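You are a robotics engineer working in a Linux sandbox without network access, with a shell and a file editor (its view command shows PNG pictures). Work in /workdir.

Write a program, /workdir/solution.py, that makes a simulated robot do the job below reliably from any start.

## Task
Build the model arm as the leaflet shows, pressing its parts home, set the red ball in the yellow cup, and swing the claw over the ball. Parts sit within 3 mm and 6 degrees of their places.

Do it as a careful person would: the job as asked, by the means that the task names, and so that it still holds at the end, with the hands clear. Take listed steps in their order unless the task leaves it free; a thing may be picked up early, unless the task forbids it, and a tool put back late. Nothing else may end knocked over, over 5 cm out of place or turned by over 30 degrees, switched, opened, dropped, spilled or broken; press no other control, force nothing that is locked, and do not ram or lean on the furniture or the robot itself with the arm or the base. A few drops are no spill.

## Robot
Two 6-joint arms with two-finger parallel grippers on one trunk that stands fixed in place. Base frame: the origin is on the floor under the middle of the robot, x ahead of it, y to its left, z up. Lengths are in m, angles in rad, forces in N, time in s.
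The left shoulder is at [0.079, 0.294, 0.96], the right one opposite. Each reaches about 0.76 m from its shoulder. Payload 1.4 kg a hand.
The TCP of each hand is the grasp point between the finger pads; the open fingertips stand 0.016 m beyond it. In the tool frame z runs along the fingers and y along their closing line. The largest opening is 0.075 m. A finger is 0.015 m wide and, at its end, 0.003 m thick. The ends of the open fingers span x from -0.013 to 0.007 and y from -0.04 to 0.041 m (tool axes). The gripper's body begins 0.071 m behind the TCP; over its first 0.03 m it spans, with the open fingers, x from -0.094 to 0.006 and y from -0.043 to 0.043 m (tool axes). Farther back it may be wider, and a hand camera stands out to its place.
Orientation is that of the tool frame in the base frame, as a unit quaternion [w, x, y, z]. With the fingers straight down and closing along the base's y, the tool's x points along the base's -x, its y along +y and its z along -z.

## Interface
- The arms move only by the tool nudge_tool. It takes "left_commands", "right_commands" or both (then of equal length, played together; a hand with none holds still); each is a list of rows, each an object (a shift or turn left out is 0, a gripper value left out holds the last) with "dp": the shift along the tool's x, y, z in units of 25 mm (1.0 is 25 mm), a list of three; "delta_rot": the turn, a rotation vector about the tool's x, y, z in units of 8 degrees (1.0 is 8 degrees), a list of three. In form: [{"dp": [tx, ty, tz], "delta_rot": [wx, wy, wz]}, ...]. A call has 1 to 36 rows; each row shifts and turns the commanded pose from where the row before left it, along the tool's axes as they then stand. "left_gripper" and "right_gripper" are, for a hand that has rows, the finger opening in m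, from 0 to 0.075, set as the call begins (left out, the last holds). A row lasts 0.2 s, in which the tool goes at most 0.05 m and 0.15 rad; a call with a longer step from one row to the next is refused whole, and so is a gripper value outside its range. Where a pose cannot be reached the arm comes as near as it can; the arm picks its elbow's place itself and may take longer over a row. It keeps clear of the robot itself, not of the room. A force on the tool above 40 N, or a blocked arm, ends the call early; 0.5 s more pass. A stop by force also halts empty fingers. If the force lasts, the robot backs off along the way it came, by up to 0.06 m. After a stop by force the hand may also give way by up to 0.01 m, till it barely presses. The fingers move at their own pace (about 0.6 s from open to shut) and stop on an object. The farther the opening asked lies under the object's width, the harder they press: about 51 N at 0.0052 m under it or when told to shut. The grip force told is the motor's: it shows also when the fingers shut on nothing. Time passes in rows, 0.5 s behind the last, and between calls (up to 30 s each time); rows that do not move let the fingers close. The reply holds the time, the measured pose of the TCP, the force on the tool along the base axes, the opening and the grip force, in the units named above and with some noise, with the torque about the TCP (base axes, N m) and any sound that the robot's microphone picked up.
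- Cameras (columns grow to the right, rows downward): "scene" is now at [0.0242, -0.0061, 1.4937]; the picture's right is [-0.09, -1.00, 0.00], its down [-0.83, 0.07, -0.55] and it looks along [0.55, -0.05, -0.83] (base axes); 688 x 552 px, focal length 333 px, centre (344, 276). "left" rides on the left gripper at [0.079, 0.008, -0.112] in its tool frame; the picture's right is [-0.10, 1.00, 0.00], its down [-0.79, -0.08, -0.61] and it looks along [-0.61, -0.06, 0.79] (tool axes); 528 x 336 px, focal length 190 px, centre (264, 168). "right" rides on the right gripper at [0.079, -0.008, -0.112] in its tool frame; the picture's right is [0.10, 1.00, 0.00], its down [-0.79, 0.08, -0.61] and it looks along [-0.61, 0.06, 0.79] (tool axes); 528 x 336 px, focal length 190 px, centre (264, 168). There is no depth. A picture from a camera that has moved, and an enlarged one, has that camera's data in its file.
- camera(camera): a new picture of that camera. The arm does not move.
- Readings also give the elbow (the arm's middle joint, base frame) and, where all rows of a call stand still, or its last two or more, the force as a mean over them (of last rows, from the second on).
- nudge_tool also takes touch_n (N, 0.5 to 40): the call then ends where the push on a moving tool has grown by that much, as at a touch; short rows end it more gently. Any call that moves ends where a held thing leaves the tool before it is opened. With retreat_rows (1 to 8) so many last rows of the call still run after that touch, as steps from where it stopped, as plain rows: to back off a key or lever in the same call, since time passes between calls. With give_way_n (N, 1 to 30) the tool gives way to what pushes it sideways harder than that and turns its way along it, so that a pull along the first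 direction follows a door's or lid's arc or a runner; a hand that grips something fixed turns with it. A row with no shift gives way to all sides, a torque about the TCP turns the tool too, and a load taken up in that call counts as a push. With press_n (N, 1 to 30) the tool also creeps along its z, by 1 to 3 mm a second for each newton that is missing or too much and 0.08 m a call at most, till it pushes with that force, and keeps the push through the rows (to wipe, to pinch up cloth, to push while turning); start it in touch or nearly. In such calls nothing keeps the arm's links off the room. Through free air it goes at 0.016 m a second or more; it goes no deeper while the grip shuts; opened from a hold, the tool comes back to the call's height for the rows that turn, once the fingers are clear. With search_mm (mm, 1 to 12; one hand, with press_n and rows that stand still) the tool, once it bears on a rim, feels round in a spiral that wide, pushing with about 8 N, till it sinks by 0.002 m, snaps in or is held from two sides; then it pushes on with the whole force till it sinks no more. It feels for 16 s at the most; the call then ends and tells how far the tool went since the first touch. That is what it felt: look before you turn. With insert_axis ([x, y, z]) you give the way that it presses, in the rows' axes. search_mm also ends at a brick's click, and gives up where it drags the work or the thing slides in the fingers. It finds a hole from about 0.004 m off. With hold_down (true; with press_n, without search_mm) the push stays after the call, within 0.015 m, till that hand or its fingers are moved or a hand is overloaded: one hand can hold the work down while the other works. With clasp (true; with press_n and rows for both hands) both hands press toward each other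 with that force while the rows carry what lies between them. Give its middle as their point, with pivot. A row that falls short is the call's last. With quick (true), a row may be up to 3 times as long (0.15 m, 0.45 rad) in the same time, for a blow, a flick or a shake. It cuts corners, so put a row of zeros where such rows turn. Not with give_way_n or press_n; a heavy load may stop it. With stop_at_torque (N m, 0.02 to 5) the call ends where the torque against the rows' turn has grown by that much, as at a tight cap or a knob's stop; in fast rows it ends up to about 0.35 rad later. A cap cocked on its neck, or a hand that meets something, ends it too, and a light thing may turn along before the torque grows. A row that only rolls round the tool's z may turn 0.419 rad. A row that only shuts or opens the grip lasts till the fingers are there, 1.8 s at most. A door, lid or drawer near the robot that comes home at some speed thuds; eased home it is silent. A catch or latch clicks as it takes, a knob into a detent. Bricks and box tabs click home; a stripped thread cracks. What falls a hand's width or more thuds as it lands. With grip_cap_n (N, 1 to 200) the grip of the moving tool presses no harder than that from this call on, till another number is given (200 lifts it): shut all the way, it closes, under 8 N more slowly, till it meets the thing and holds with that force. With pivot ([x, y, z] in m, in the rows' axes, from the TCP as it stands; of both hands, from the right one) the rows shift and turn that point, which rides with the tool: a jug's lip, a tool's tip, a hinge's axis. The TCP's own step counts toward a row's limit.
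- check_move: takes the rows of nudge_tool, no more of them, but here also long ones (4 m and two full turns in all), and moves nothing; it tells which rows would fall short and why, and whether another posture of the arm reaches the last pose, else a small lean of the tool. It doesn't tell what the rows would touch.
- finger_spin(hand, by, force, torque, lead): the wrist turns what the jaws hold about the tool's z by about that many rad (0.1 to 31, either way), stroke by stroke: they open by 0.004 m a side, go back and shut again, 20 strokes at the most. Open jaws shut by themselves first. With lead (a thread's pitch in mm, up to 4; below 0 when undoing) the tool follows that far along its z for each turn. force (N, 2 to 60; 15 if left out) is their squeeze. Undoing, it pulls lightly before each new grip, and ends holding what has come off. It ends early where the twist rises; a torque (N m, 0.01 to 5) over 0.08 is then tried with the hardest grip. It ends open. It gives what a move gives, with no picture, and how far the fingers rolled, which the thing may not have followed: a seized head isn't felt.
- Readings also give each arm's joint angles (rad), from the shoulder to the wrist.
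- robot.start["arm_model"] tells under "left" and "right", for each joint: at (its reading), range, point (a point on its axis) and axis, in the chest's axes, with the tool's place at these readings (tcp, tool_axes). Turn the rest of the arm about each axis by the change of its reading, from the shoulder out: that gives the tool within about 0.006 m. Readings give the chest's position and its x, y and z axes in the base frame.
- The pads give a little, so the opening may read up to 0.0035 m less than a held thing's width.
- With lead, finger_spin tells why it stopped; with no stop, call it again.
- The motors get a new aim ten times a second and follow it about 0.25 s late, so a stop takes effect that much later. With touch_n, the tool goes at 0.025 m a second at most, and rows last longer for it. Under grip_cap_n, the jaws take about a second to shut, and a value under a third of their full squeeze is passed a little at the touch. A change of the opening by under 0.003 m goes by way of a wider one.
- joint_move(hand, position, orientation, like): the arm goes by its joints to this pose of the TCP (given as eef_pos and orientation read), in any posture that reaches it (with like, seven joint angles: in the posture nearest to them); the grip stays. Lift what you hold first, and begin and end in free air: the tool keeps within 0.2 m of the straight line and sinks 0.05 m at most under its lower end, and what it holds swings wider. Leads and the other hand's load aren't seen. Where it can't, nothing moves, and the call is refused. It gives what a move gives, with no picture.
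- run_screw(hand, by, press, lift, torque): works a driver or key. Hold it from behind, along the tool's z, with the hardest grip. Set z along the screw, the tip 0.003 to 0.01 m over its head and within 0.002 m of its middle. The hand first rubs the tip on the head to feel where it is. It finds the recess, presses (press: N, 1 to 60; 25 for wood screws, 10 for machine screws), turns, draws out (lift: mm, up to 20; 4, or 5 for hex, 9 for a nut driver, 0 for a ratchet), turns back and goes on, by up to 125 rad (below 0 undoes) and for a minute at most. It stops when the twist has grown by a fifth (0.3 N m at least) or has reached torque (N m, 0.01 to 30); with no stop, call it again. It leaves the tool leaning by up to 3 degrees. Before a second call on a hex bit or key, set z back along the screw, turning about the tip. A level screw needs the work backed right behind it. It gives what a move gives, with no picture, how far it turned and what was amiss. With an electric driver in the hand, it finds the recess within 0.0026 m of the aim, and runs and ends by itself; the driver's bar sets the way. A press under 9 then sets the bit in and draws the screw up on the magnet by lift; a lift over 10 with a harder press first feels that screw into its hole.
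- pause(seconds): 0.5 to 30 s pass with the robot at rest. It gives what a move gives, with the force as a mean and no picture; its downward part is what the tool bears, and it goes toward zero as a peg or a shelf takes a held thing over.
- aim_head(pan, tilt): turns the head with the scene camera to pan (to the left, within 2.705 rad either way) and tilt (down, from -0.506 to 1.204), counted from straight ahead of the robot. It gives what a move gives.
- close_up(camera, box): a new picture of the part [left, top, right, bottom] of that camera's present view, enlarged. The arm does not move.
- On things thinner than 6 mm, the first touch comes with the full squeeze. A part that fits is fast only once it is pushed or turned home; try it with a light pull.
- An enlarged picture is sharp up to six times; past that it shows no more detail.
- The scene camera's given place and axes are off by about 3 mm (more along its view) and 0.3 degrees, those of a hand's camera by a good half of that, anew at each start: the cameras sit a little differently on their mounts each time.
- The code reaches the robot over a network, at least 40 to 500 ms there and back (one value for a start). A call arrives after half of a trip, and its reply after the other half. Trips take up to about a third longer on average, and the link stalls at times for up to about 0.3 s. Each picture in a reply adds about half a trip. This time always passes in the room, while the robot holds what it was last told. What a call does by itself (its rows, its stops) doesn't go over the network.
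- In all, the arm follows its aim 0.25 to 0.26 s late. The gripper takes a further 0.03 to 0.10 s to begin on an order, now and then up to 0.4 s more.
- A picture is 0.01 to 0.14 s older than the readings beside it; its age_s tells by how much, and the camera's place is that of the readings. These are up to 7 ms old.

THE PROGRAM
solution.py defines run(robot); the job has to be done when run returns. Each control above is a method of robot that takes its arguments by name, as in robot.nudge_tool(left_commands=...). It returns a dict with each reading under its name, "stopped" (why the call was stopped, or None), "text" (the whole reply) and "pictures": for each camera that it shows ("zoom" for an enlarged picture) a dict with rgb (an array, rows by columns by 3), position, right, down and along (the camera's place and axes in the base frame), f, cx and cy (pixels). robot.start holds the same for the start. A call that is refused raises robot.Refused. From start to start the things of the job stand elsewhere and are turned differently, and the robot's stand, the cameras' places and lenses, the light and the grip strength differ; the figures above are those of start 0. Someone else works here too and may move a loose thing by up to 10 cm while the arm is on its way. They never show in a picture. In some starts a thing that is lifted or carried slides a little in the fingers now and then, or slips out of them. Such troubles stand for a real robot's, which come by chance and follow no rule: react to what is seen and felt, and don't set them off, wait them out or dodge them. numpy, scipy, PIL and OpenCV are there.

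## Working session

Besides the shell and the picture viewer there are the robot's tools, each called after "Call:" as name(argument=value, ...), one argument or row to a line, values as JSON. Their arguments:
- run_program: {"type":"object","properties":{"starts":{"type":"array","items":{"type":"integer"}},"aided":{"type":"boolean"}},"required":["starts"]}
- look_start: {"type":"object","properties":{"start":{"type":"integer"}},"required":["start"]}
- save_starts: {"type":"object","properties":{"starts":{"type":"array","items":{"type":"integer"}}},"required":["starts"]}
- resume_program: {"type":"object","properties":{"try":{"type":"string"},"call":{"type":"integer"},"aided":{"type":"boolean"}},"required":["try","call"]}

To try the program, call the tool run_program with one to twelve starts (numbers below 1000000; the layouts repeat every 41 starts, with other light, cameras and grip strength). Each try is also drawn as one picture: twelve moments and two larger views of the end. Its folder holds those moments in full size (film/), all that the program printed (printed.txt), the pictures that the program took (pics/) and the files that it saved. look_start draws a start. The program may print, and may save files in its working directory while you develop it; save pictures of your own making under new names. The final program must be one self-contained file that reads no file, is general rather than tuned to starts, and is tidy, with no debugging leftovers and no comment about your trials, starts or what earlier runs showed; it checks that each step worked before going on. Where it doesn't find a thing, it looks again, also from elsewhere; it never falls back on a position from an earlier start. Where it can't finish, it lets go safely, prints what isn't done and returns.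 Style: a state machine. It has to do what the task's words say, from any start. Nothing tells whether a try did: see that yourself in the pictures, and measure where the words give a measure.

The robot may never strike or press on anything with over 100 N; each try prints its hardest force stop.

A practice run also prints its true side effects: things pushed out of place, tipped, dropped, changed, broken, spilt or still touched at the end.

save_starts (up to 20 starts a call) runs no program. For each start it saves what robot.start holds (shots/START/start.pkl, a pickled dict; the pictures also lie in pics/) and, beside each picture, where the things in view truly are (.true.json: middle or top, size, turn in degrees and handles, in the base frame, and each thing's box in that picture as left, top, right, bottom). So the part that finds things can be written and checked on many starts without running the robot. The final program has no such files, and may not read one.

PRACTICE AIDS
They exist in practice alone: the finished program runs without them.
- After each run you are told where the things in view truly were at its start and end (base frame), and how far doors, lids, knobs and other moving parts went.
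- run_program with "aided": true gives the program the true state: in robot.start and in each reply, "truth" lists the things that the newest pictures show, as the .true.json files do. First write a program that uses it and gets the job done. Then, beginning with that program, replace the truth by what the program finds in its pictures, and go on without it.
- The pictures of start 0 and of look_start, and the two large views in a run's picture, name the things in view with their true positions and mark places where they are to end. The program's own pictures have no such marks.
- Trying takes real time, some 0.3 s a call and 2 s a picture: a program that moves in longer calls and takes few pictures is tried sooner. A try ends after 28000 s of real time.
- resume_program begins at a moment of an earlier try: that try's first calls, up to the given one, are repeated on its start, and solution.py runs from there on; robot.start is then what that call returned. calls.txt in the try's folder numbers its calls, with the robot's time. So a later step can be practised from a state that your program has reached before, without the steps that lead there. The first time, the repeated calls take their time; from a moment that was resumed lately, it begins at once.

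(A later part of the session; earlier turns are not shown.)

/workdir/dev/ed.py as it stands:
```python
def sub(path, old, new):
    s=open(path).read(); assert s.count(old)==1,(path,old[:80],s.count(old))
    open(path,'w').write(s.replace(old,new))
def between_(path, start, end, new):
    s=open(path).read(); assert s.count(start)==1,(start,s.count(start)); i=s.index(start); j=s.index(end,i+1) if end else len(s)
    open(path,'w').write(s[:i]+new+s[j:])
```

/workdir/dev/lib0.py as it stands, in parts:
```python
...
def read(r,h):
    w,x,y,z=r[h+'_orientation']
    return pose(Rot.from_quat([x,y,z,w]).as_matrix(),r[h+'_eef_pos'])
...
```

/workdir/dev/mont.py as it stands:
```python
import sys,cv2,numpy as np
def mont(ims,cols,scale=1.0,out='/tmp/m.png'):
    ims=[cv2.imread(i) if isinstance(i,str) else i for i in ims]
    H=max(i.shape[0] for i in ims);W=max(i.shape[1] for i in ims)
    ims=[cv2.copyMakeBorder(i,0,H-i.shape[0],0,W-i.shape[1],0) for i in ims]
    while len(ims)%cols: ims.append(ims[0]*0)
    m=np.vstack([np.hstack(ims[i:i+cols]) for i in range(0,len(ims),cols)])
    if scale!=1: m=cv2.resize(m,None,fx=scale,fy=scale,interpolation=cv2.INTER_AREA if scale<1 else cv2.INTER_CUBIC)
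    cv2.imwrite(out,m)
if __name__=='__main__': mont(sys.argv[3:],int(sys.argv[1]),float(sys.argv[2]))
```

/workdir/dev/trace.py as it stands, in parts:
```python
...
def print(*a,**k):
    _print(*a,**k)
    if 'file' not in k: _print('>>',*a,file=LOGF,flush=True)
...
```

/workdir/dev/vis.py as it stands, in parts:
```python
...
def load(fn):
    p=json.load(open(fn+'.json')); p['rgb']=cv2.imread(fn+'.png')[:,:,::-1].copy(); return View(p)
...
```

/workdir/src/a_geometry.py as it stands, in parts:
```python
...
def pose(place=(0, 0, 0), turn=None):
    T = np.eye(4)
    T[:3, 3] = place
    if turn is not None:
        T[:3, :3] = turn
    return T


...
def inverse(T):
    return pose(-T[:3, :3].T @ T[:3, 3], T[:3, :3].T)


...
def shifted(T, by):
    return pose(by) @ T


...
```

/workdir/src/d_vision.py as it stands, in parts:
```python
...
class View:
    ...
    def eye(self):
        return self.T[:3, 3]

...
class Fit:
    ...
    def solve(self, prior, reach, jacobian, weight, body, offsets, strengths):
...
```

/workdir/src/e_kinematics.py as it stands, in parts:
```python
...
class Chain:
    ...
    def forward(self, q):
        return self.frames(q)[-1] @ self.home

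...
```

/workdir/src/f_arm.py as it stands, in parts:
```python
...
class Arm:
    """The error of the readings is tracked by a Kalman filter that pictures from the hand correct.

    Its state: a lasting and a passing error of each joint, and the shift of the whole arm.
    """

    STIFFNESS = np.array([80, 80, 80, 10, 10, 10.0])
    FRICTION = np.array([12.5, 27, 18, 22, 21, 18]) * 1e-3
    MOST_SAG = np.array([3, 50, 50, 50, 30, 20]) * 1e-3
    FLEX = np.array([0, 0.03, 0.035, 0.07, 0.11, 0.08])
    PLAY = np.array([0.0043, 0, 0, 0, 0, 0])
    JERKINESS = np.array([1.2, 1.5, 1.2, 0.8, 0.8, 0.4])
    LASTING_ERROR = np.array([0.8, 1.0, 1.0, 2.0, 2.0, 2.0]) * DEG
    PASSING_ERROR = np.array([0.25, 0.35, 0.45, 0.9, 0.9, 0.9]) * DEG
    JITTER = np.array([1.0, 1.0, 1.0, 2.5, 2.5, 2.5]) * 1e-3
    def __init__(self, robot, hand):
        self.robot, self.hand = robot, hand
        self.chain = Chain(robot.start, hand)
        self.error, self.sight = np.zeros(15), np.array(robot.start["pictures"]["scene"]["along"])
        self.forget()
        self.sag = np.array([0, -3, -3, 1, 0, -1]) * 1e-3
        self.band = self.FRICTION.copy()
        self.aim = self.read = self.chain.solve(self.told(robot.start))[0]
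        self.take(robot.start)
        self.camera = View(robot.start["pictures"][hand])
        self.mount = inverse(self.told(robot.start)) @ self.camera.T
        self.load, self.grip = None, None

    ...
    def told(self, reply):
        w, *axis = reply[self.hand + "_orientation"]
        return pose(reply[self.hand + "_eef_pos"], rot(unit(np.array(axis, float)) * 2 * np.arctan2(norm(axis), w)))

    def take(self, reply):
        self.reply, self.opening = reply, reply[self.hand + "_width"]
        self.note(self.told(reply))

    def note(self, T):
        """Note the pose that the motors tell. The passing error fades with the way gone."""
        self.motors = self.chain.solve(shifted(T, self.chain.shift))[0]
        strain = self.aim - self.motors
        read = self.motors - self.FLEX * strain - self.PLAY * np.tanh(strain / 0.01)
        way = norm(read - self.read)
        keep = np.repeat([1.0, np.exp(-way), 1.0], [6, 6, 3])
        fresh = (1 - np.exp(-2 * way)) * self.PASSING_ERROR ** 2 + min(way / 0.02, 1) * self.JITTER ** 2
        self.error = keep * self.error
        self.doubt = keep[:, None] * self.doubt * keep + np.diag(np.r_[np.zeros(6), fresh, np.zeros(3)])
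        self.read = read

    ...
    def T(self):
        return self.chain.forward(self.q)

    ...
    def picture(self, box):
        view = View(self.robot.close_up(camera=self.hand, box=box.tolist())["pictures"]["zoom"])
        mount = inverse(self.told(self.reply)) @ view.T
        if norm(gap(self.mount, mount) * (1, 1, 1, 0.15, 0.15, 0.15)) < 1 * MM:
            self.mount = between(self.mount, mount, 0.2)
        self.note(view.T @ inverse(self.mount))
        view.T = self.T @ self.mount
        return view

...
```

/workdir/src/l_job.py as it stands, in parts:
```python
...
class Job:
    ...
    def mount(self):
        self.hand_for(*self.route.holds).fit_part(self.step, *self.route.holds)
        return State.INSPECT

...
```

Call:
run_program(
  starts=[1],
)

```text
start 1: the program ran to its end; ended at 27 s after 34 calls; force stops 0; side effects: none; picture: runs/019_start1/film.png
truly, at the start (base frame, m): arm base middle [0.522, -0.425, 0.753], turned -2.0 degrees; counterweight middle [0.516, -0.082, 0.75], turned -72.0 degrees; claw jaw middle [0.42, -0.072, 0.756], turned -175.0 degrees; counterweight middle [0.529, -0.214, 0.745], turned -162.0 degrees; claw jaw middle [0.514, -0.292, 0.751], turned 6.0 degrees; red ball middle [0.463, -0.566, 0.766], turned -107.0 degrees; arm controller middle [0.525, 0.18, 0.761], turned -90.0 degrees; blue-hub motor middle [0.562, 0.018, 0.761], turned -69.0 degrees; ball cup middle [0.495, 0.005, 0.755], turned -90.0 degrees; orange-hub motor middle [0.49, 0.092, 0.766], turned -90.0 degrees; slanted strut middle [0.367, 0.069, 0.782], turned 89.0 degrees; boom middle [0.426, 0.102, 0.767], turned -90.0 degrees; green-hub motor middle [0.43, -0.234, 0.756], turned 168.0 degrees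; turntable middle [0.477, -0.424, 0.766], turned to 0.0 degrees (shut 0.0, open 100.0); main keyboard grave key middle [0.459, -0.646, 0.757], slid to -0.0 (shut 0.0, open 0.004); main keyboard first control key middle [0.387, -0.669, 0.757], slid to -0.0 (shut 0.0, open 0.004)
truly, at the end (base frame, m): arm base middle [0.522, -0.425, 0.753], turned -2.0 degrees; counterweight middle [0.516, -0.082, 0.75], turned -72.0 degrees; claw jaw middle [0.42, -0.072, 0.756], turned -175.0 degrees; counterweight middle [0.529, -0.214, 0.745], turned -162.0 degrees; claw jaw middle [0.514, -0.292, 0.751], turned 6.0 degrees; arm controller middle [0.525, 0.18, 0.761], turned -90.0 degrees; blue-hub motor middle [0.562, 0.018, 0.761], turned -69.0 degrees; ball cup middle [0.495, 0.005, 0.755], turned -90.0 degrees; orange-hub motor middle [0.49, 0.092, 0.766], turned -90.0 degrees; slanted strut middle [0.367, 0.069, 0.782], turned 89.0 degrees; boom middle [0.426, 0.102, 0.767], turned -90.0 degrees; green-hub motor middle [0.43, -0.234, 0.756], turned 168.0 degrees; arm leaflet middle [0.695, -0.082, 0.873], turned -90.0 degrees; arm parts board middle [0.49, 0.03, 0.774], turned -90.0 degrees; link lead second plug middle [0.66, 0.164, 0.744], turned 163.0 degrees; spare mouse middle [0.757, -0.382, 0.758], turned -174.0 degrees
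truly, parts that move: turntable turns from 0 (shut) to 100 (open) degrees: 0 at the start, 0 to 0 on the way, 0 at the end; main keyboard grave key slides from 0 (shut) to 4 (open) mm: -0 at the start, -0 to -0 on the way, -0 at the end; main keyboard first control key slides from 0 (shut) to 4 (open) mm: -0 at the start, -0 to -0 on the way, -0 at the end; main keyboard first system key slides from 0 (shut) to 4 (open) mm: -0 at the start, -0 to -0 on the way, -0 at the end; main keyboard first shift key slides from 0 (shut) to 4 (open) mm: -0 at the start, -0 to -0 on the way, -0 at the end; main keyboard escape key slides from 0 (shut) to 4 (open) mm: -0 at the start, -0 to -0 on the way, -0 at the end
0 told1->cam1 [4.52 2.02 2.69] [-0.39 -0.7   1.04] told1->told2 [ 6.5 -1.1  3.1] [-1.23 -1.44  2.2 ] told2->cam2 [0.97 2.45 0.96] [0.09 0.12 0.1 ] j0 -0.274 -0.274
0.008 told1->cam1 [0.91 2.17 1.12] [0.07 0.   0.05] told1->told2 [0. 0. 0.] [0. 0. 0.] told2->cam2 [0.91 2.18 1.12] [ 0.07 -0.    0.05] j0 -0.264 -0.264
-0.008 told1->cam1 [1.21 2.27 1.32] [ 0.14 -0.01  0.05] told1->told2 [0.1 0.3 0. ] [-0.02 -0.02  0.08] told2->cam2 [1.1  2.08 1.32] [ 0.16  0.01 -0.02] j0 -0.272 -0.271
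0.05 told1->cam1 [1.25 2.07 1.5 ] [ 0.09  0.   -0.13] told1->told2 [ 0.  -0.1  0.1] [-0.12 -0.01 -0.19] told2->cam2 [1.28 2.06 1.4 ] [0.21 0.   0.05] j0 -0.218 -0.218
0 told1->cam1 [0.54 0.91 0.61] [ 0.55  0.45 -1.57] told1->told2 [-1.5 -0.6 -1.2] [ 1.03  1.28 -3.54] told2->cam2 [0.44 0.47 0.85] [ 0.05 -0.05 -0.02] j0 0.41 0.408
0.008 told1->cam1 [0.52 0.46 0.84] [ 0.08 -0.12 -0.01] told1->told2 [ 0.  -0.1  0.1] [ 0.03 -0.14  0.01] told2->cam2 [0.63 0.56 0.86] [ 0.06  0.01 -0.02] j0 0.415 0.415
-0.008 told1->cam1 [0.6  0.44 0.66] [ 0.17 -0.13 -0.11] told1->told2 [0.  0.1 0.1] [ 0.13 -0.09  0.03] told2->cam2 [0.71 0.35 0.71] [ 0.05 -0.06 -0.13] j0 0.408 0.408
0.05 told1->cam1 [1.   0.54 0.76] [ 0.06 -0.16 -0.01] told1->told2 [ 0.1 -0.2  0.1] [0. 0. 0.] told2->cam2 [1.03 0.6  0.78] [ 0.06 -0.17 -0.03] j0 0.463 0.463
```

```bash
cd /workdir; cat > /tmp/x.py <<'E'
exec(open('dev/vis.py').read())
class R: pass
M={'left':[],'right':[]}
for s in range(0,20):
    r=R(); r.start=pickle.load(open('shots/%d/start.pkl'%s,'rb')); o=[]
    for h in M:
        a=Arm(r,h); M[h].append(a.mount[:3,3]*1000); o.append(a.mount[:3,3]*1000)
    am=r.start['arm_model']
    print(s,*o,r.start['chest position'],np.array(r.start['pictures']['scene']['position'])*1000, (a.chain.forward(np.delete(r.start['right_joint angles'],2))[:3,3]-r.start['right_eef_pos'])*1000)
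for h in M: print(np.mean(M[h],0),np.std(M[h],0))
r.start=pickle.load(open('shots/1/start.pkl','rb')); a=Arm(r,'right')
Rs=[a.told(r.start)[:3,:3]]+[a.chain.forward(q)[:3,:3] for q in ([-0.27,0.3,1.75,0.66,1.42,-1.87],[0.41,.6,1.1,.9,1.6,0.04])]
b=np.r_[0,0,0,1,2.2,1.2,.6,.45,.8]; A=np.vstack([np.c_[np.eye(3),x] for x in Rs]); x=np.linalg.lstsq(A,b,rcond=None)[0]; print(x,A@x-b)
E
python3 /tmp/x.py
```

```text
0 [  79.28    8.46 -112.58] [  77.65   -6.43 -113.21] [0.0, 0.0002, 0.9598] [  24.2   -6.1 1493.7] [-0.26 -0.07 -0.18]
1 [  80.05    8.03 -112.3 ] [  79.22   -6.21 -113.18] [-0.0001, -0.0, 0.9598] [  17.1  -20.  1489.2] [ 0.01  0.1  -0.43]
2 [  79.61    7.6  -112.39] [  79.65   -6.25 -113.06] [0.0001, -0.0002, 0.9599] [  28.9  -20.3 1498.5] [ 0.15  0.28 -0.19]
3 [  78.48    8.29 -112.52] [  77.74   -7.52 -112.88] [-0.0001, -0.0003, 0.9598] [  13.6  -18.1 1485.4] [ 0.29  0.38 -0.35]
4 [  78.69    8.6  -112.2 ] [  77.66   -7.95 -113.14] [-0.0, -0.0002, 0.96] [  20.4   -6.6 1489.6] [-0.15  0.19  0.11]
5 [  78.54    6.59 -112.22] [  79.79   -8.81 -113.44] [-0.0, -0.0001, 0.96] [  17.9    0.6 1486.9] [-0.19  0.02 -0.14]
6 [  79.88    8.52 -112.18] [  78.62   -6.07 -113.29] [0.0001, 0.0002, 0.9599] [  11.1  -22.2 1484.5] [-0.2   0.4  -0.25]
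7 [  78.48    8.16 -112.32] [  77.88   -8.1  -113.04] [-0.0001, 0.0, 0.96] [  24.1  -18.8 1496.1] [ 0.2   0.06 -0.02]
8 [  79.88    7.93 -112.59] [  79.28   -6.48 -113.04] [0.0, -0.0002, 0.9601] [  21.6   -1.9 1490.5] [ 0.14  0.32 -0.05]
9 [  78.65    8.59 -112.25] [  77.58   -7.34 -113.17] [-0.0002, -0.0002, 0.9601] [  22.5    0.2 1491.5] [0.04 0.3  0.53]
10 [  78.15    7.39 -112.33] [  78.85   -9.18 -112.97] [-0.0002, 0.0, 0.9601] [  22.7  -15.8 1493.7] [-0.15  0.    0.14]
11 [  79.71    8.37 -112.3 ] [  78.56   -6.42 -112.45] [-0.0001, 0.0001, 0.9601] [  20.2   -2.3 1489.1] [ 0.17  0.48 -0.19]
12 [  78.8     8.59 -112.01] [  77.54   -7.58 -113.33] [0.0001, -0.0001, 0.9599] [  33.9    0.9 1506.7] [ 0.17  0.02 -0.29]
13 [  78.43    7.87 -112.15] [  78.22   -9.35 -113.28] [-0.0, -0.0, 0.9599] [  23.5    4.8 1492.9] [-0.16 -0.08 -0.03]
14 [  79.98    8.09 -112.52] [  79.42   -6.22 -112.95] [0.0, -0.0, 0.9601] [  29.    -8.4 1500. ] [-0.21 -0.11  0.08]
15 [  78.03    8.44 -112.44] [  77.69   -8.41 -113.12] [0.0001, -0.0001, 0.9601] [  19.8   -6.8 1489. ] [ 0.12 -0.42 -0.17]
16 [  78.39    7.19 -112.19] [  79.36   -8.97 -113.39] [0.0, -0.0001, 0.9598] [  21.9   -6.1 1491.1] [ 0.27  0.07 -0.52]
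17 [  78.91    6.5  -112.22] [  80.34   -8.7  -113.48] [0.0002, -0.0, 0.9601] [  24.6   -2.6 1493.9] [-0.13  0.03 -0.16]
18 [  78.91    6.84 -112.26] [  80.07   -8.6  -113.35] [-0.0001, -0.0002, 0.9601] [  22.    -9.  1491.5] [ 0.23  0.12 -0.27]
19 [  79.76    7.48 -112.63] [  79.92   -7.09 -113.06] [0.0, 0.0, 0.96] [  24.7   -0.6 1494. ] [ 0.06 -0.05 -0.16]
[  79.03    7.88 -112.33] [0.65 0.66 0.16]
[  78.75   -7.58 -113.14] [0.93 1.11 0.23]
[-0.74  1.53  1.08 -0.61 -1.57  0.82] [-0.08 -0.01  0.26 -0.02  0.06 -0.16  0.1  -0.05 -0.1 ]
```

```bash
cd /workdir; python3 - <<'P'
exec(open('dev/ed.py').read())
sub('src/f_arm.py','''        self.mount = inverse(self.told(robot.start)) @ self.camera.T
''','''        self.mount = pose(self.CAMERA_PLACE[hand], self.told(robot.start)[:3, :3].T @ self.camera.T[:3, :3])
''')
between_('src/f_arm.py','        mount = inverse(self.told(self.reply)) @ view.T','        view.T = self.T @ self.mount\n        return view','')
sub('src/f_arm.py','''    STIFFNESS =''','''    CAMERA_PLACE = {"left": (0.079, 0.008, -0.1123), "right": (0.079, -0.008, -0.1123)}
    STIFFNESS =''')
sub('src/f_arm.py','''        self.reply, self.opening = reply, reply[self.hand + "_width"]
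        self.note(self.told(reply))

    def note(self, T):
        """Note the pose that the motors tell. The passing error fades with the way gone."""
        self.motors = self.chain.solve(shifted(T, self.chain.shift))[0]
''','''        """Note the pose that the motors tell. The passing error fades with the way gone."""
        self.reply, self.opening = reply, reply[self.hand + "_width"]
        self.motors = self.chain.solve(shifted(self.told(reply), self.chain.shift))[0]
''')
P
grep -n "def picture" -A6 src/f_arm.py; sed -n '/call 108 PICK/,/call 131/p;/call 167 HAND/,/call 183/p' runs/018_start4/log.txt | cut -c1-170
```

```text
102:    def picture(self, box):
103-        view = View(self.robot.close_up(camera=self.hand, box=box.tolist())["pictures"]["zoom"])
104-        view.T = self.T @ self.mount
105-        return view
106-
107-    def send(self, aims, opening=None, **options):
108-        """Play the poses of these joint aims, one row each."""
== 189 call 108 PICK controller L(575,283,5)t50/g66 c0.2 route 8.7
   197 r travel<park<hand_for n17 at [ 201.2 -603.   973.9] miss [-0.7 1.9 -2.9 | 0.2 0.8 0.1] w45.0 F [-0.1, -0.8, -0.1] 
   203 l travel<pick<pick n19 at [496.2 284.1 845.8] miss [2.3 -0.8 5.1 | -0.4 -0.7 -0.1] w66.1 F [1.7, 0.2, -1.5] 
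     fit#23/60 find_self 15 [-0.6 1.4 -2.6 | -0.2 0.4 -0.2] m0.84 n829
     fit#23/61 find_part controller [-0.8 0.0 0.3 | 0.1 0.5 0.2] m0.93 n316
   206 l go<pick<pick n8 at [533.2 284.2 787.3] miss [1.4 -1.2 1.4 | -0.2 -0.0 -0.1] w66.1 F [-0.7, -0.9, -0.4] 
     fit#24/62 find_self 15 [-0.2 -1.9 -0.2 | -0.2 0.2 -0.1] m0.67 n472
     fit#24/63 find_self 15 [-0.2 -1.9 -0.2 | -0.2 0.2 -0.1] m0.67 n472
     fit#24/64 find_part controller [0.6 -0.2 -0.4 | 0.2 0.3 -0.3] m0.76 n125
   208 l trim<pick<pick n3 at [535.  283.7 788.6] miss [0.1 -0.6 0.1 | -0.3 -0.2 -0.2] w66.1 F [0.5, -0.5, -0.6] 
   210 l go<pick<pick n7 at [549.9 282.5 766. ] miss [-1.0 0.3 -1.2 | 0.0 0.4 0.2] w66.1 F [-0.5, -0.8, -1.2] 
     fit#25/65 find_self 15 [0.1 -1.3 0.2 | 0.1 0.1 -0.1] m0.50 n285
     fit#25/66 find_self 15 [0.0 -1.2 0.3 | 0.1 0.1 -0.1] m0.49 n286
     fit#25/67 find_part controller [0.1 -0.0 0.9 | -0.1 1.0 0.0] m0.69 n62
     fit#25/68 find_part controller [5.2 -0.1 0.5 | 0.0 0.6 3.0] m0.84 n50
   212 l trim<pick<pick n3 at [553.2 282.4 764.4] miss [0.9 -0.6 1.0 | -0.1 -0.2 0.1] w66.1 F [1.0, 0.1, 0.0] 
   214 l trim<pick<pick n3 at [553.3 282.4 764.7] miss [1.0 -0.1 0.6 | -0.0 -0.2 0.0] w66.1 F [-0.1, 0.4, 0.6] 
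   215 l trim<pick<pick n3 at [553.5 282.4 764.7] miss [0.7 -0.0 0.7 | -0.0 -0.3 0.0] w66.1 F [-0.1, -0.3, -0.5] 
   217 l shut_on<pick<pick n1 at [553.7 282.1 764.8]  w47.9 F [-1.1, 0.2, 0.7] 
   220 l pick<pick n10 at [550.5 282.2 807.3] miss [3.2 -0.1 -0.5 | 0.0 -0.7 0.0] w47.9 F [-0.4, 1.1, -1.2] 
     fit#26/69 find_load controller [-1.7 1.6 -1.6 | 1.5 0.0 -0.3] m0.46 n80
     fit#26/70 find_load controller [-4.5 2.8 -2.8 | 1.3 14.5 -1.2] m0.73 n99
== 220 call 123 HAND_OVER controller L(473,70,160)t60/g60 c0.0 R(473,70,160)t54/g66 c0.0 route 7.2
   225 l travel<take_over<hand_over n13 at [452.1  84.1 911.8] miss [0.4 -2.6 10.2 | -0.6 -2.2 -1.2] w47.9 F [1.7, -0.4, -2.4] 
     fit#27/71 find_load controller [-1.1 1.5 -0.1 | 0.2 -0.1 0.1] m0.61 n100
   232 r travel<take_over<hand_over n23 at [470.    0.6 930.6] miss [6.3 -1.7 6.0 | 0.1 -1.0 -0.3] w66.1 F [-2.5, -0.4, -0.8] 
     fit#28/72 take_over controller [1.3 -2.0 2.3 | 2.3 1.1 0.0] m0.23 n311
     fit#28/73 take_over controller [-8.2 4.0 18.6 | 3.9 1.3 0.6] m0.31 n310
   235 r go<take_over<hand_over n7 at [468.8  31.5 934.3] miss [-0.7 -1.0 -2.6 | 0.0 -0.0 0.2] w66.1 F [-0.4, -0.8, 1.0] 
   236 r trim<take_over<hand_over n3 at [468.6  31.6 934.3] miss [-1.2 -0.9 -2.3 | -0.1 0.3 -0.1] w66.1 F [-1.7, -0.6, -0.7] 
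   237 r trim<take_over<hand_over n3 at [468.6  31.7 934.4] miss [-1.5 -0.8 -2.3 | -0.2 0.3 0.0] w66.1 F [-1.4, 0.1, 0.3] 
     fit#29/74 take_over controller [1.7 -8.5 -0.5 | -1.2 -0.7 -0.9] m0.24 n312
     fit#29/75 take_over controller [1.7 -8.6 -0.5 | -1.2 -0.7 -0.9] m0.24 n312
!! Trouble: the controller does not show in the other hand
>> Trouble: the controller does not show in the other hand.
== 237 call 131 RECOVER  
== 298 call 167 HAND_OVER controller L(473,70,160)t50/g60 c0.0 R(473,70,160)t55/g66 c0.0 route 7.9
   313 l travel<take_over<hand_over n24 at [452.6  72.7 922.4] miss [1.9 1.6 2.8 | 0.2 -0.7 0.2] w47.9 F [0.4, -0.8, -1.5] 
     fit#32/79 find_load controller [-1.3 0.3 -0.2 | -0.2 0.3 0.2] m0.74 n100
   321 r travel<take_over<hand_over n22 at [488.9  -7.3 940.8] miss [-0.9 -0.5 0.1 | -0.0 -0.0 0.2] w66.1 F [-2.3, 0.1, -2.5] 
     fit#33/80 take_over controller [2.7 -2.7 2.1 | 3.4 1.4 -0.3] m0.24 n311
     fit#33/81 take_over controller [-1.7 -4.6 11.9 | -6.2 -4.0 -5.3] m0.51 n289
   324 r go<take_over<hand_over n7 at [476.1  15.7 935.8] miss [0.6 0.4 2.4 | 0.0 -0.3 -0.2] w66.1 F [-1.7, -1.3, -1.4] 
   325 r trim<take_over<hand_over n3 at [479.4  18.1 941.6] miss [-2.2 -1.8 -3.9 | -0.2 0.6 0.1] w66.1 F [2.1, 0.6, 0.3] 
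   327 r trim<take_over<hand_over n3 at [478.   17.1 939.2] miss [-0.9 -0.3 -1.6 | -0.2 0.2 0.1] w66.1 F [0.8, 0.9, 1.1] 
     fit#34/82 take_over controller [-0.2 2.2 -3.9 | -5.3 -2.6 -0.9] m0.95 n309
   329 r go<take_over<hand_over n7 at [481.3  21.8 927.6] miss [-5.7 15.1 -7.4 | -0.4 -0.2 1.3] w66.4 F [-1.3, -6.2, 1.0] 
   330 r trim<take_over<hand_over n3 at [482.7  23.  927.4] miss [-7.2 13.9 -7.3 | -0.0 -0.1 1.8] w66.4 F [-0.3, -4.9, 1.9] 
   332 r trim<take_over<hand_over n3 at [482.3  24.8 924.9] miss [-6.8 12.2 -4.7 | 0.1 -0.1 1.4] w66.4 F [-1.3, -5.7, 1.1] 
     fit#35/83 take_over controller [-1.6 0.7 -2.5 | -3.3 -3.3 -2.7] m0.25 n281
     fit#35/84 take_over controller [-2.9 21.4 -14.1 | 3.5 1.6 2.0] m0.80 n298
   335 r go<take_over<hand_over n9 at [480.   45.2 909.5] miss [-6.6 13.3 -5.1 | -0.9 -1.4 0.4] w66.5 F [1.8, -7.4, 2.9] 
   336 r trim<take_over<hand_over n3 at [481.   44.7 907.8] miss [-8.0 13.9 -1.4 | -1.5 -1.7 1.3] w66.5 F [-0.6, -8.1, 3.3] 
   338 r trim<take_over<hand_over n3 at [481.   44.6 907.6] miss [-7.7 14.0 -3.0 | 0.6 -1.0 1.7] w66.5 F [1.1, -5.9, 4.7] 
   339 r shut_on<take_over<hand_over n1 at [477.9  42.6 905.5]  w0.0 F [1.8, -6.1, 3.7] 
!! Trouble: the right fingers shut to 0 mm on the controller
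>> Trouble: the right fingers shut to 0 mm on the controller.
== 339 call 183 RECOVER  
```

```bash
cd /workdir; C=3 S=1.0 python3 dev/show.py 018_start4 24 25 26 27 28 29 33 34 35
```

```text
(no output)
```

View /tmp/m.png

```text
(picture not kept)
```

```bash
cd /workdir; sed -n '/call 44 PICK/,/lean 0.0/p' runs/018_start9/log.txt | cut -c1-170 | grep -v "line_up" | head -60
```

```text
== 87 call 44 PICK blue L(561,297,5)t45/g45L c2.3 route 4.2
   96 r travel<park<hand_for n19 at [ 214.8 -595.9  963.4] miss [-4.6 3.8 1.1 | 0.3 -0.0 -0.7] w57.9 F [0.0, 0.1, -0.1] 
   102 l travel<pick<pick n14 at [548.6 345.7 855.3] miss [-3.5 3.4 -2.2 | -0.3 0.9 0.4] w45.0 F [0.8, 1.0, -0.1] 
     fit#8/22 find_self 15 [3.3 -2.8 -2.2 | 0.2 -1.0 -1.0] m0.25 n669
     fit#8/23 find_self 15 [1.9 -0.5 -4.9 | 4.2 -4.5 -3.2] m0.80 n674
     fit#8/24 find_part blue [-0.4 0.1 0.0 | -0.4 -0.2 -0.3] m0.86 n66
   105 l go<pick<pick n9 at [554.  317.5 786.7] miss [0.9 -0.7 0.5 | -0.3 -0.2 0.1] w45.0 F [-2.0, -0.2, -0.1] 
     fit#9/25 find_self 15 [1.9 0.1 -0.6 | 0.2 -0.3 -0.3] m0.84 n433
     fit#9/26 find_part blue [0.1 -0.1 -0.1 | 0.2 0.0 -0.4] m0.96 n40
   108 l trim<pick<pick n3 at [552.8 317.9 787.6] miss [2.3 -1.2 -0.1 | 0.1 -0.8 -0.3] w45.0 F [0.6, 0.0, 0.9] 
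   109 l trim<pick<pick n3 at [554.2 318.5 787.5] miss [-0.0 -0.4 0.3 | 0.0 -0.0 -0.1] w45.0 F [-1.0, -0.4, 0.5] 
   111 l trim<pick<pick n3 at [554.5 316.5 788.4] miss [-0.0 0.4 0.1 | -0.1 -0.1 0.0] w45.0 F [-1.0, -0.3, 0.3] 
   113 l go<pick<pick n7 at [561.5 305.4 765.7] miss [-2.8 -1.0 -3.2 | -0.4 0.6 -0.1] w45.0 F [0.1, -0.4, 1.0] 
     fit#10/27 find_self 15 [0.6 1.0 -0.5 | 0.3 -0.1 0.0] m0.86 n262
     fit#10/28 find_part blue [0.2 0.0 -0.1 | -0.0 0.0 0.5] m0.77 n18
   116 l trim<pick<pick n3 at [560.  303.  764.8] miss [-1.0 1.5 -2.4 | 0.1 0.1 0.0] w45.0 F [0.0, 0.2, 0.2] 
   117 l trim<pick<pick n3 at [559.6 303.6 764.9] miss [-0.5 1.3 -1.4 | 0.7 0.4 0.2] w45.0 F [1.4, 0.0, 0.7] 
   118 l trim<pick<pick n3 at [559.7 301.6 764.7] miss [-0.6 2.7 -2.0 | 1.4 0.1 0.1] w45.0 F [0.6, 0.8, 0.6] 
   120 l shut_on<pick<pick n1 at [560. 303. 765.]  w27.4 F [-0.8, 0.0, 1.3] 
   123 l pick<pick n10 at [556.4 303.  798.2] miss [3.4 0.1 8.8 | 0.2 -1.1 0.0] w27.5 F [-1.4, -0.7, -1.2] 
     fit#11/29 find_load blue [1.9 -1.7 2.1 | 0.5 1.3 0.4] m0.57 n64
     fit#11/30 find_load blue [2.0 -3.3 2.5 | -3.1 2.0 -0.4] m0.71 n64
== 123 call 61 MOUNT blue L(448,-185,16)t42/g45 c0.2 route 0.2
   131 l travel<hover<fit_part n22 at [ 447.7 -177.8  823.1] miss [-1.7 1.0 2.8 | -0.1 1.1 0.5] w27.5 F [-1.0, -0.3, -0.7] 
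     fit#12/31 find_load blue [0.0 0.3 0.4 | 0.1 -0.1 -0.0] m0.86 n72
     fit#12/32 find_self 3 [4.7 -2.5 5.6 | -0.8 -0.8 -0.3] m0.88 n674
     fit#12/33 find_model turntable [-0.0 0.0 -0.0 | 0.0 0.0 0.6] m0.89 n109
    seat: part is off [-2.3 2.4 43.7 | 1.0 -0.6 -0.3] swing 55.4 grip [-0.5 -1.7 -0.4 | 2.4 2.1 0.0]
   134 l go<align<fit_part n7 at [ 447.5 -174.7  788.5] miss [-0.3 -3.7 1.0 | -0.8 -0.4 -0.4] w27.5 F [-4.0, 4.8, -0.7] 
     fit#13/34 find_load blue [-0.0 0.2 -0.1 | 0.3 -0.3 -0.1] m0.72 n72
     fit#13/35 find_self 3 [-0.6 -1.2 -0.1 | -0.1 0.0 -0.0] m0.86 n371
     fit#13/36 find_model turntable [0.0 0.0 -0.0 | 0.0 -0.0 0.1] m0.93 n54
    seat: part is off [1.8 4.6 14.2 | 0.6 -0.4 0.5] swing 55.5 grip [-0.6 -1.7 0.1 | 2.1 2.0 0.1]
     fit#14/37 find_load blue [-0.0 0.4 0.0 | 0.1 -0.1 -0.0] m0.73 n74
     fit#14/38 find_self 3 [0.3 -0.7 0.4 | -0.1 -0.1 0.0] m0.89 n410
     fit#14/39 find_model turntable [0.0 0.0 -0.0 | 0.0 -0.0 -0.1] m0.98 n51
    seat: part is off [0.5 -0.5 17.2 | -1.1 0.1 -0.4] swing 55.4 grip [-0.4 -1.7 -0.1 | 2.4 2.2 0.0]
     fit#15/40 find_load blue [-0.1 -0.1 0.8 | 1.0 -0.2 -0.1] m0.56 n71
     fit#15/41 find_load blue [0.0 0.8 0.5 | 4.5 -0.6 0.2] m0.62 n60
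     fit#15/42 find_load blue [-0.2 0.4 0.9 | -3.4 -0.1 -0.4] m0.62 n64
     fit#15/43 find_load blue [-0.1 0.4 2.5 | -2.3 -0.0 -0.1] m0.54 n85
     fit#15/44 find_load blue [-0.2 0.4 0.9 | -3.6 -0.4 -0.4] m0.64 n64
     fit#15/45 find_load blue [-0.1 0.7 1.1 | 2.1 -0.7 -0.2] m0.61 n73
     fit#15/46 find_load blue [0.2 1.2 -2.0 | -0.1 0.0 0.3] m0.56 n86
     fit#15/47 find_load blue [-0.2 1.1 1.2 | -4.9 -0.2 -0.4] m0.67 n93
     fit#15/48 find_load blue [-0.1 0.7 1.1 | 2.0 -0.8 -0.1] m0.61 n72
     fit#15/49 find_load blue [-0.1 0.6 0.1 | 0.3 -0.6 -0.1] m0.68 n72
     fit#15/50 find_load blue [-0.2 0.3 0.8 | -3.2 -0.1 -0.3] m0.67 n64
     fit#15/51 find_load blue [-0.2 0.1 2.5 | -2.4 0.0 -0.2] m0.54 n86
     fit#15/52 find_load blue [0.8 -3.9 1.1 | 14.7 1.1 1.1] m0.36 n61
     fit#15/53 find_load blue [0.2 1.1 -1.6 | -3.1 -0.1 0.3] m0.53 n90
     fit#15/54 find_load blue [0.2 2.2 -4.6 | 18.8 -0.2 0.9] m0.70 n66
     fit#15/55 find_self 3 [-0.2 -0.6 0.1 | -0.1 -0.0 -0.1] m0.88 n387
     fit#15/56 find_model turntable [0.0 0.0 -0.0 | 0.0 -0.0 -1.0] m1.00 n45
    seat: part is off [1.8 8.2 10.9 | 17.7 -0.3 0.7] swing 54.3 grip [-0.1 -1.9 5.0 | 2.1 -16.6 -0.5]
   155 l go<align<fit_part n10 at [ 447.3 -175.7  784.4] miss [-0.3 -3.0 10.5 | -0.9 -0.5 -0.6] w27.4 F [1.5, -0.6, -1.1] 
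     fit#16/57 find_load blue [0.0 -0.1 -0.1 | 0.4 0.1 0.0] m0.59 n66
     fit#16/58 find_load blue [0.1 -0.7 -2.3 | 7.4 -0.8 0.6] m0.78 n68
     fit#16/59 find_self 3 [0.2 -0.4 0.8 | -0.3 -0.7 0.1] m0.46 n205
     fit#16/60 find_self 3 [1.3 -2.7 1.6 | 0.1 -0.8 0.0] m0.59 n183
```

```bash
cd /workdir; C=3 S=1.0 python3 dev/show.py 018_start9 9 10 /30 /31 /37 /40 /54 /58 16r
```

```text
(no output)
```

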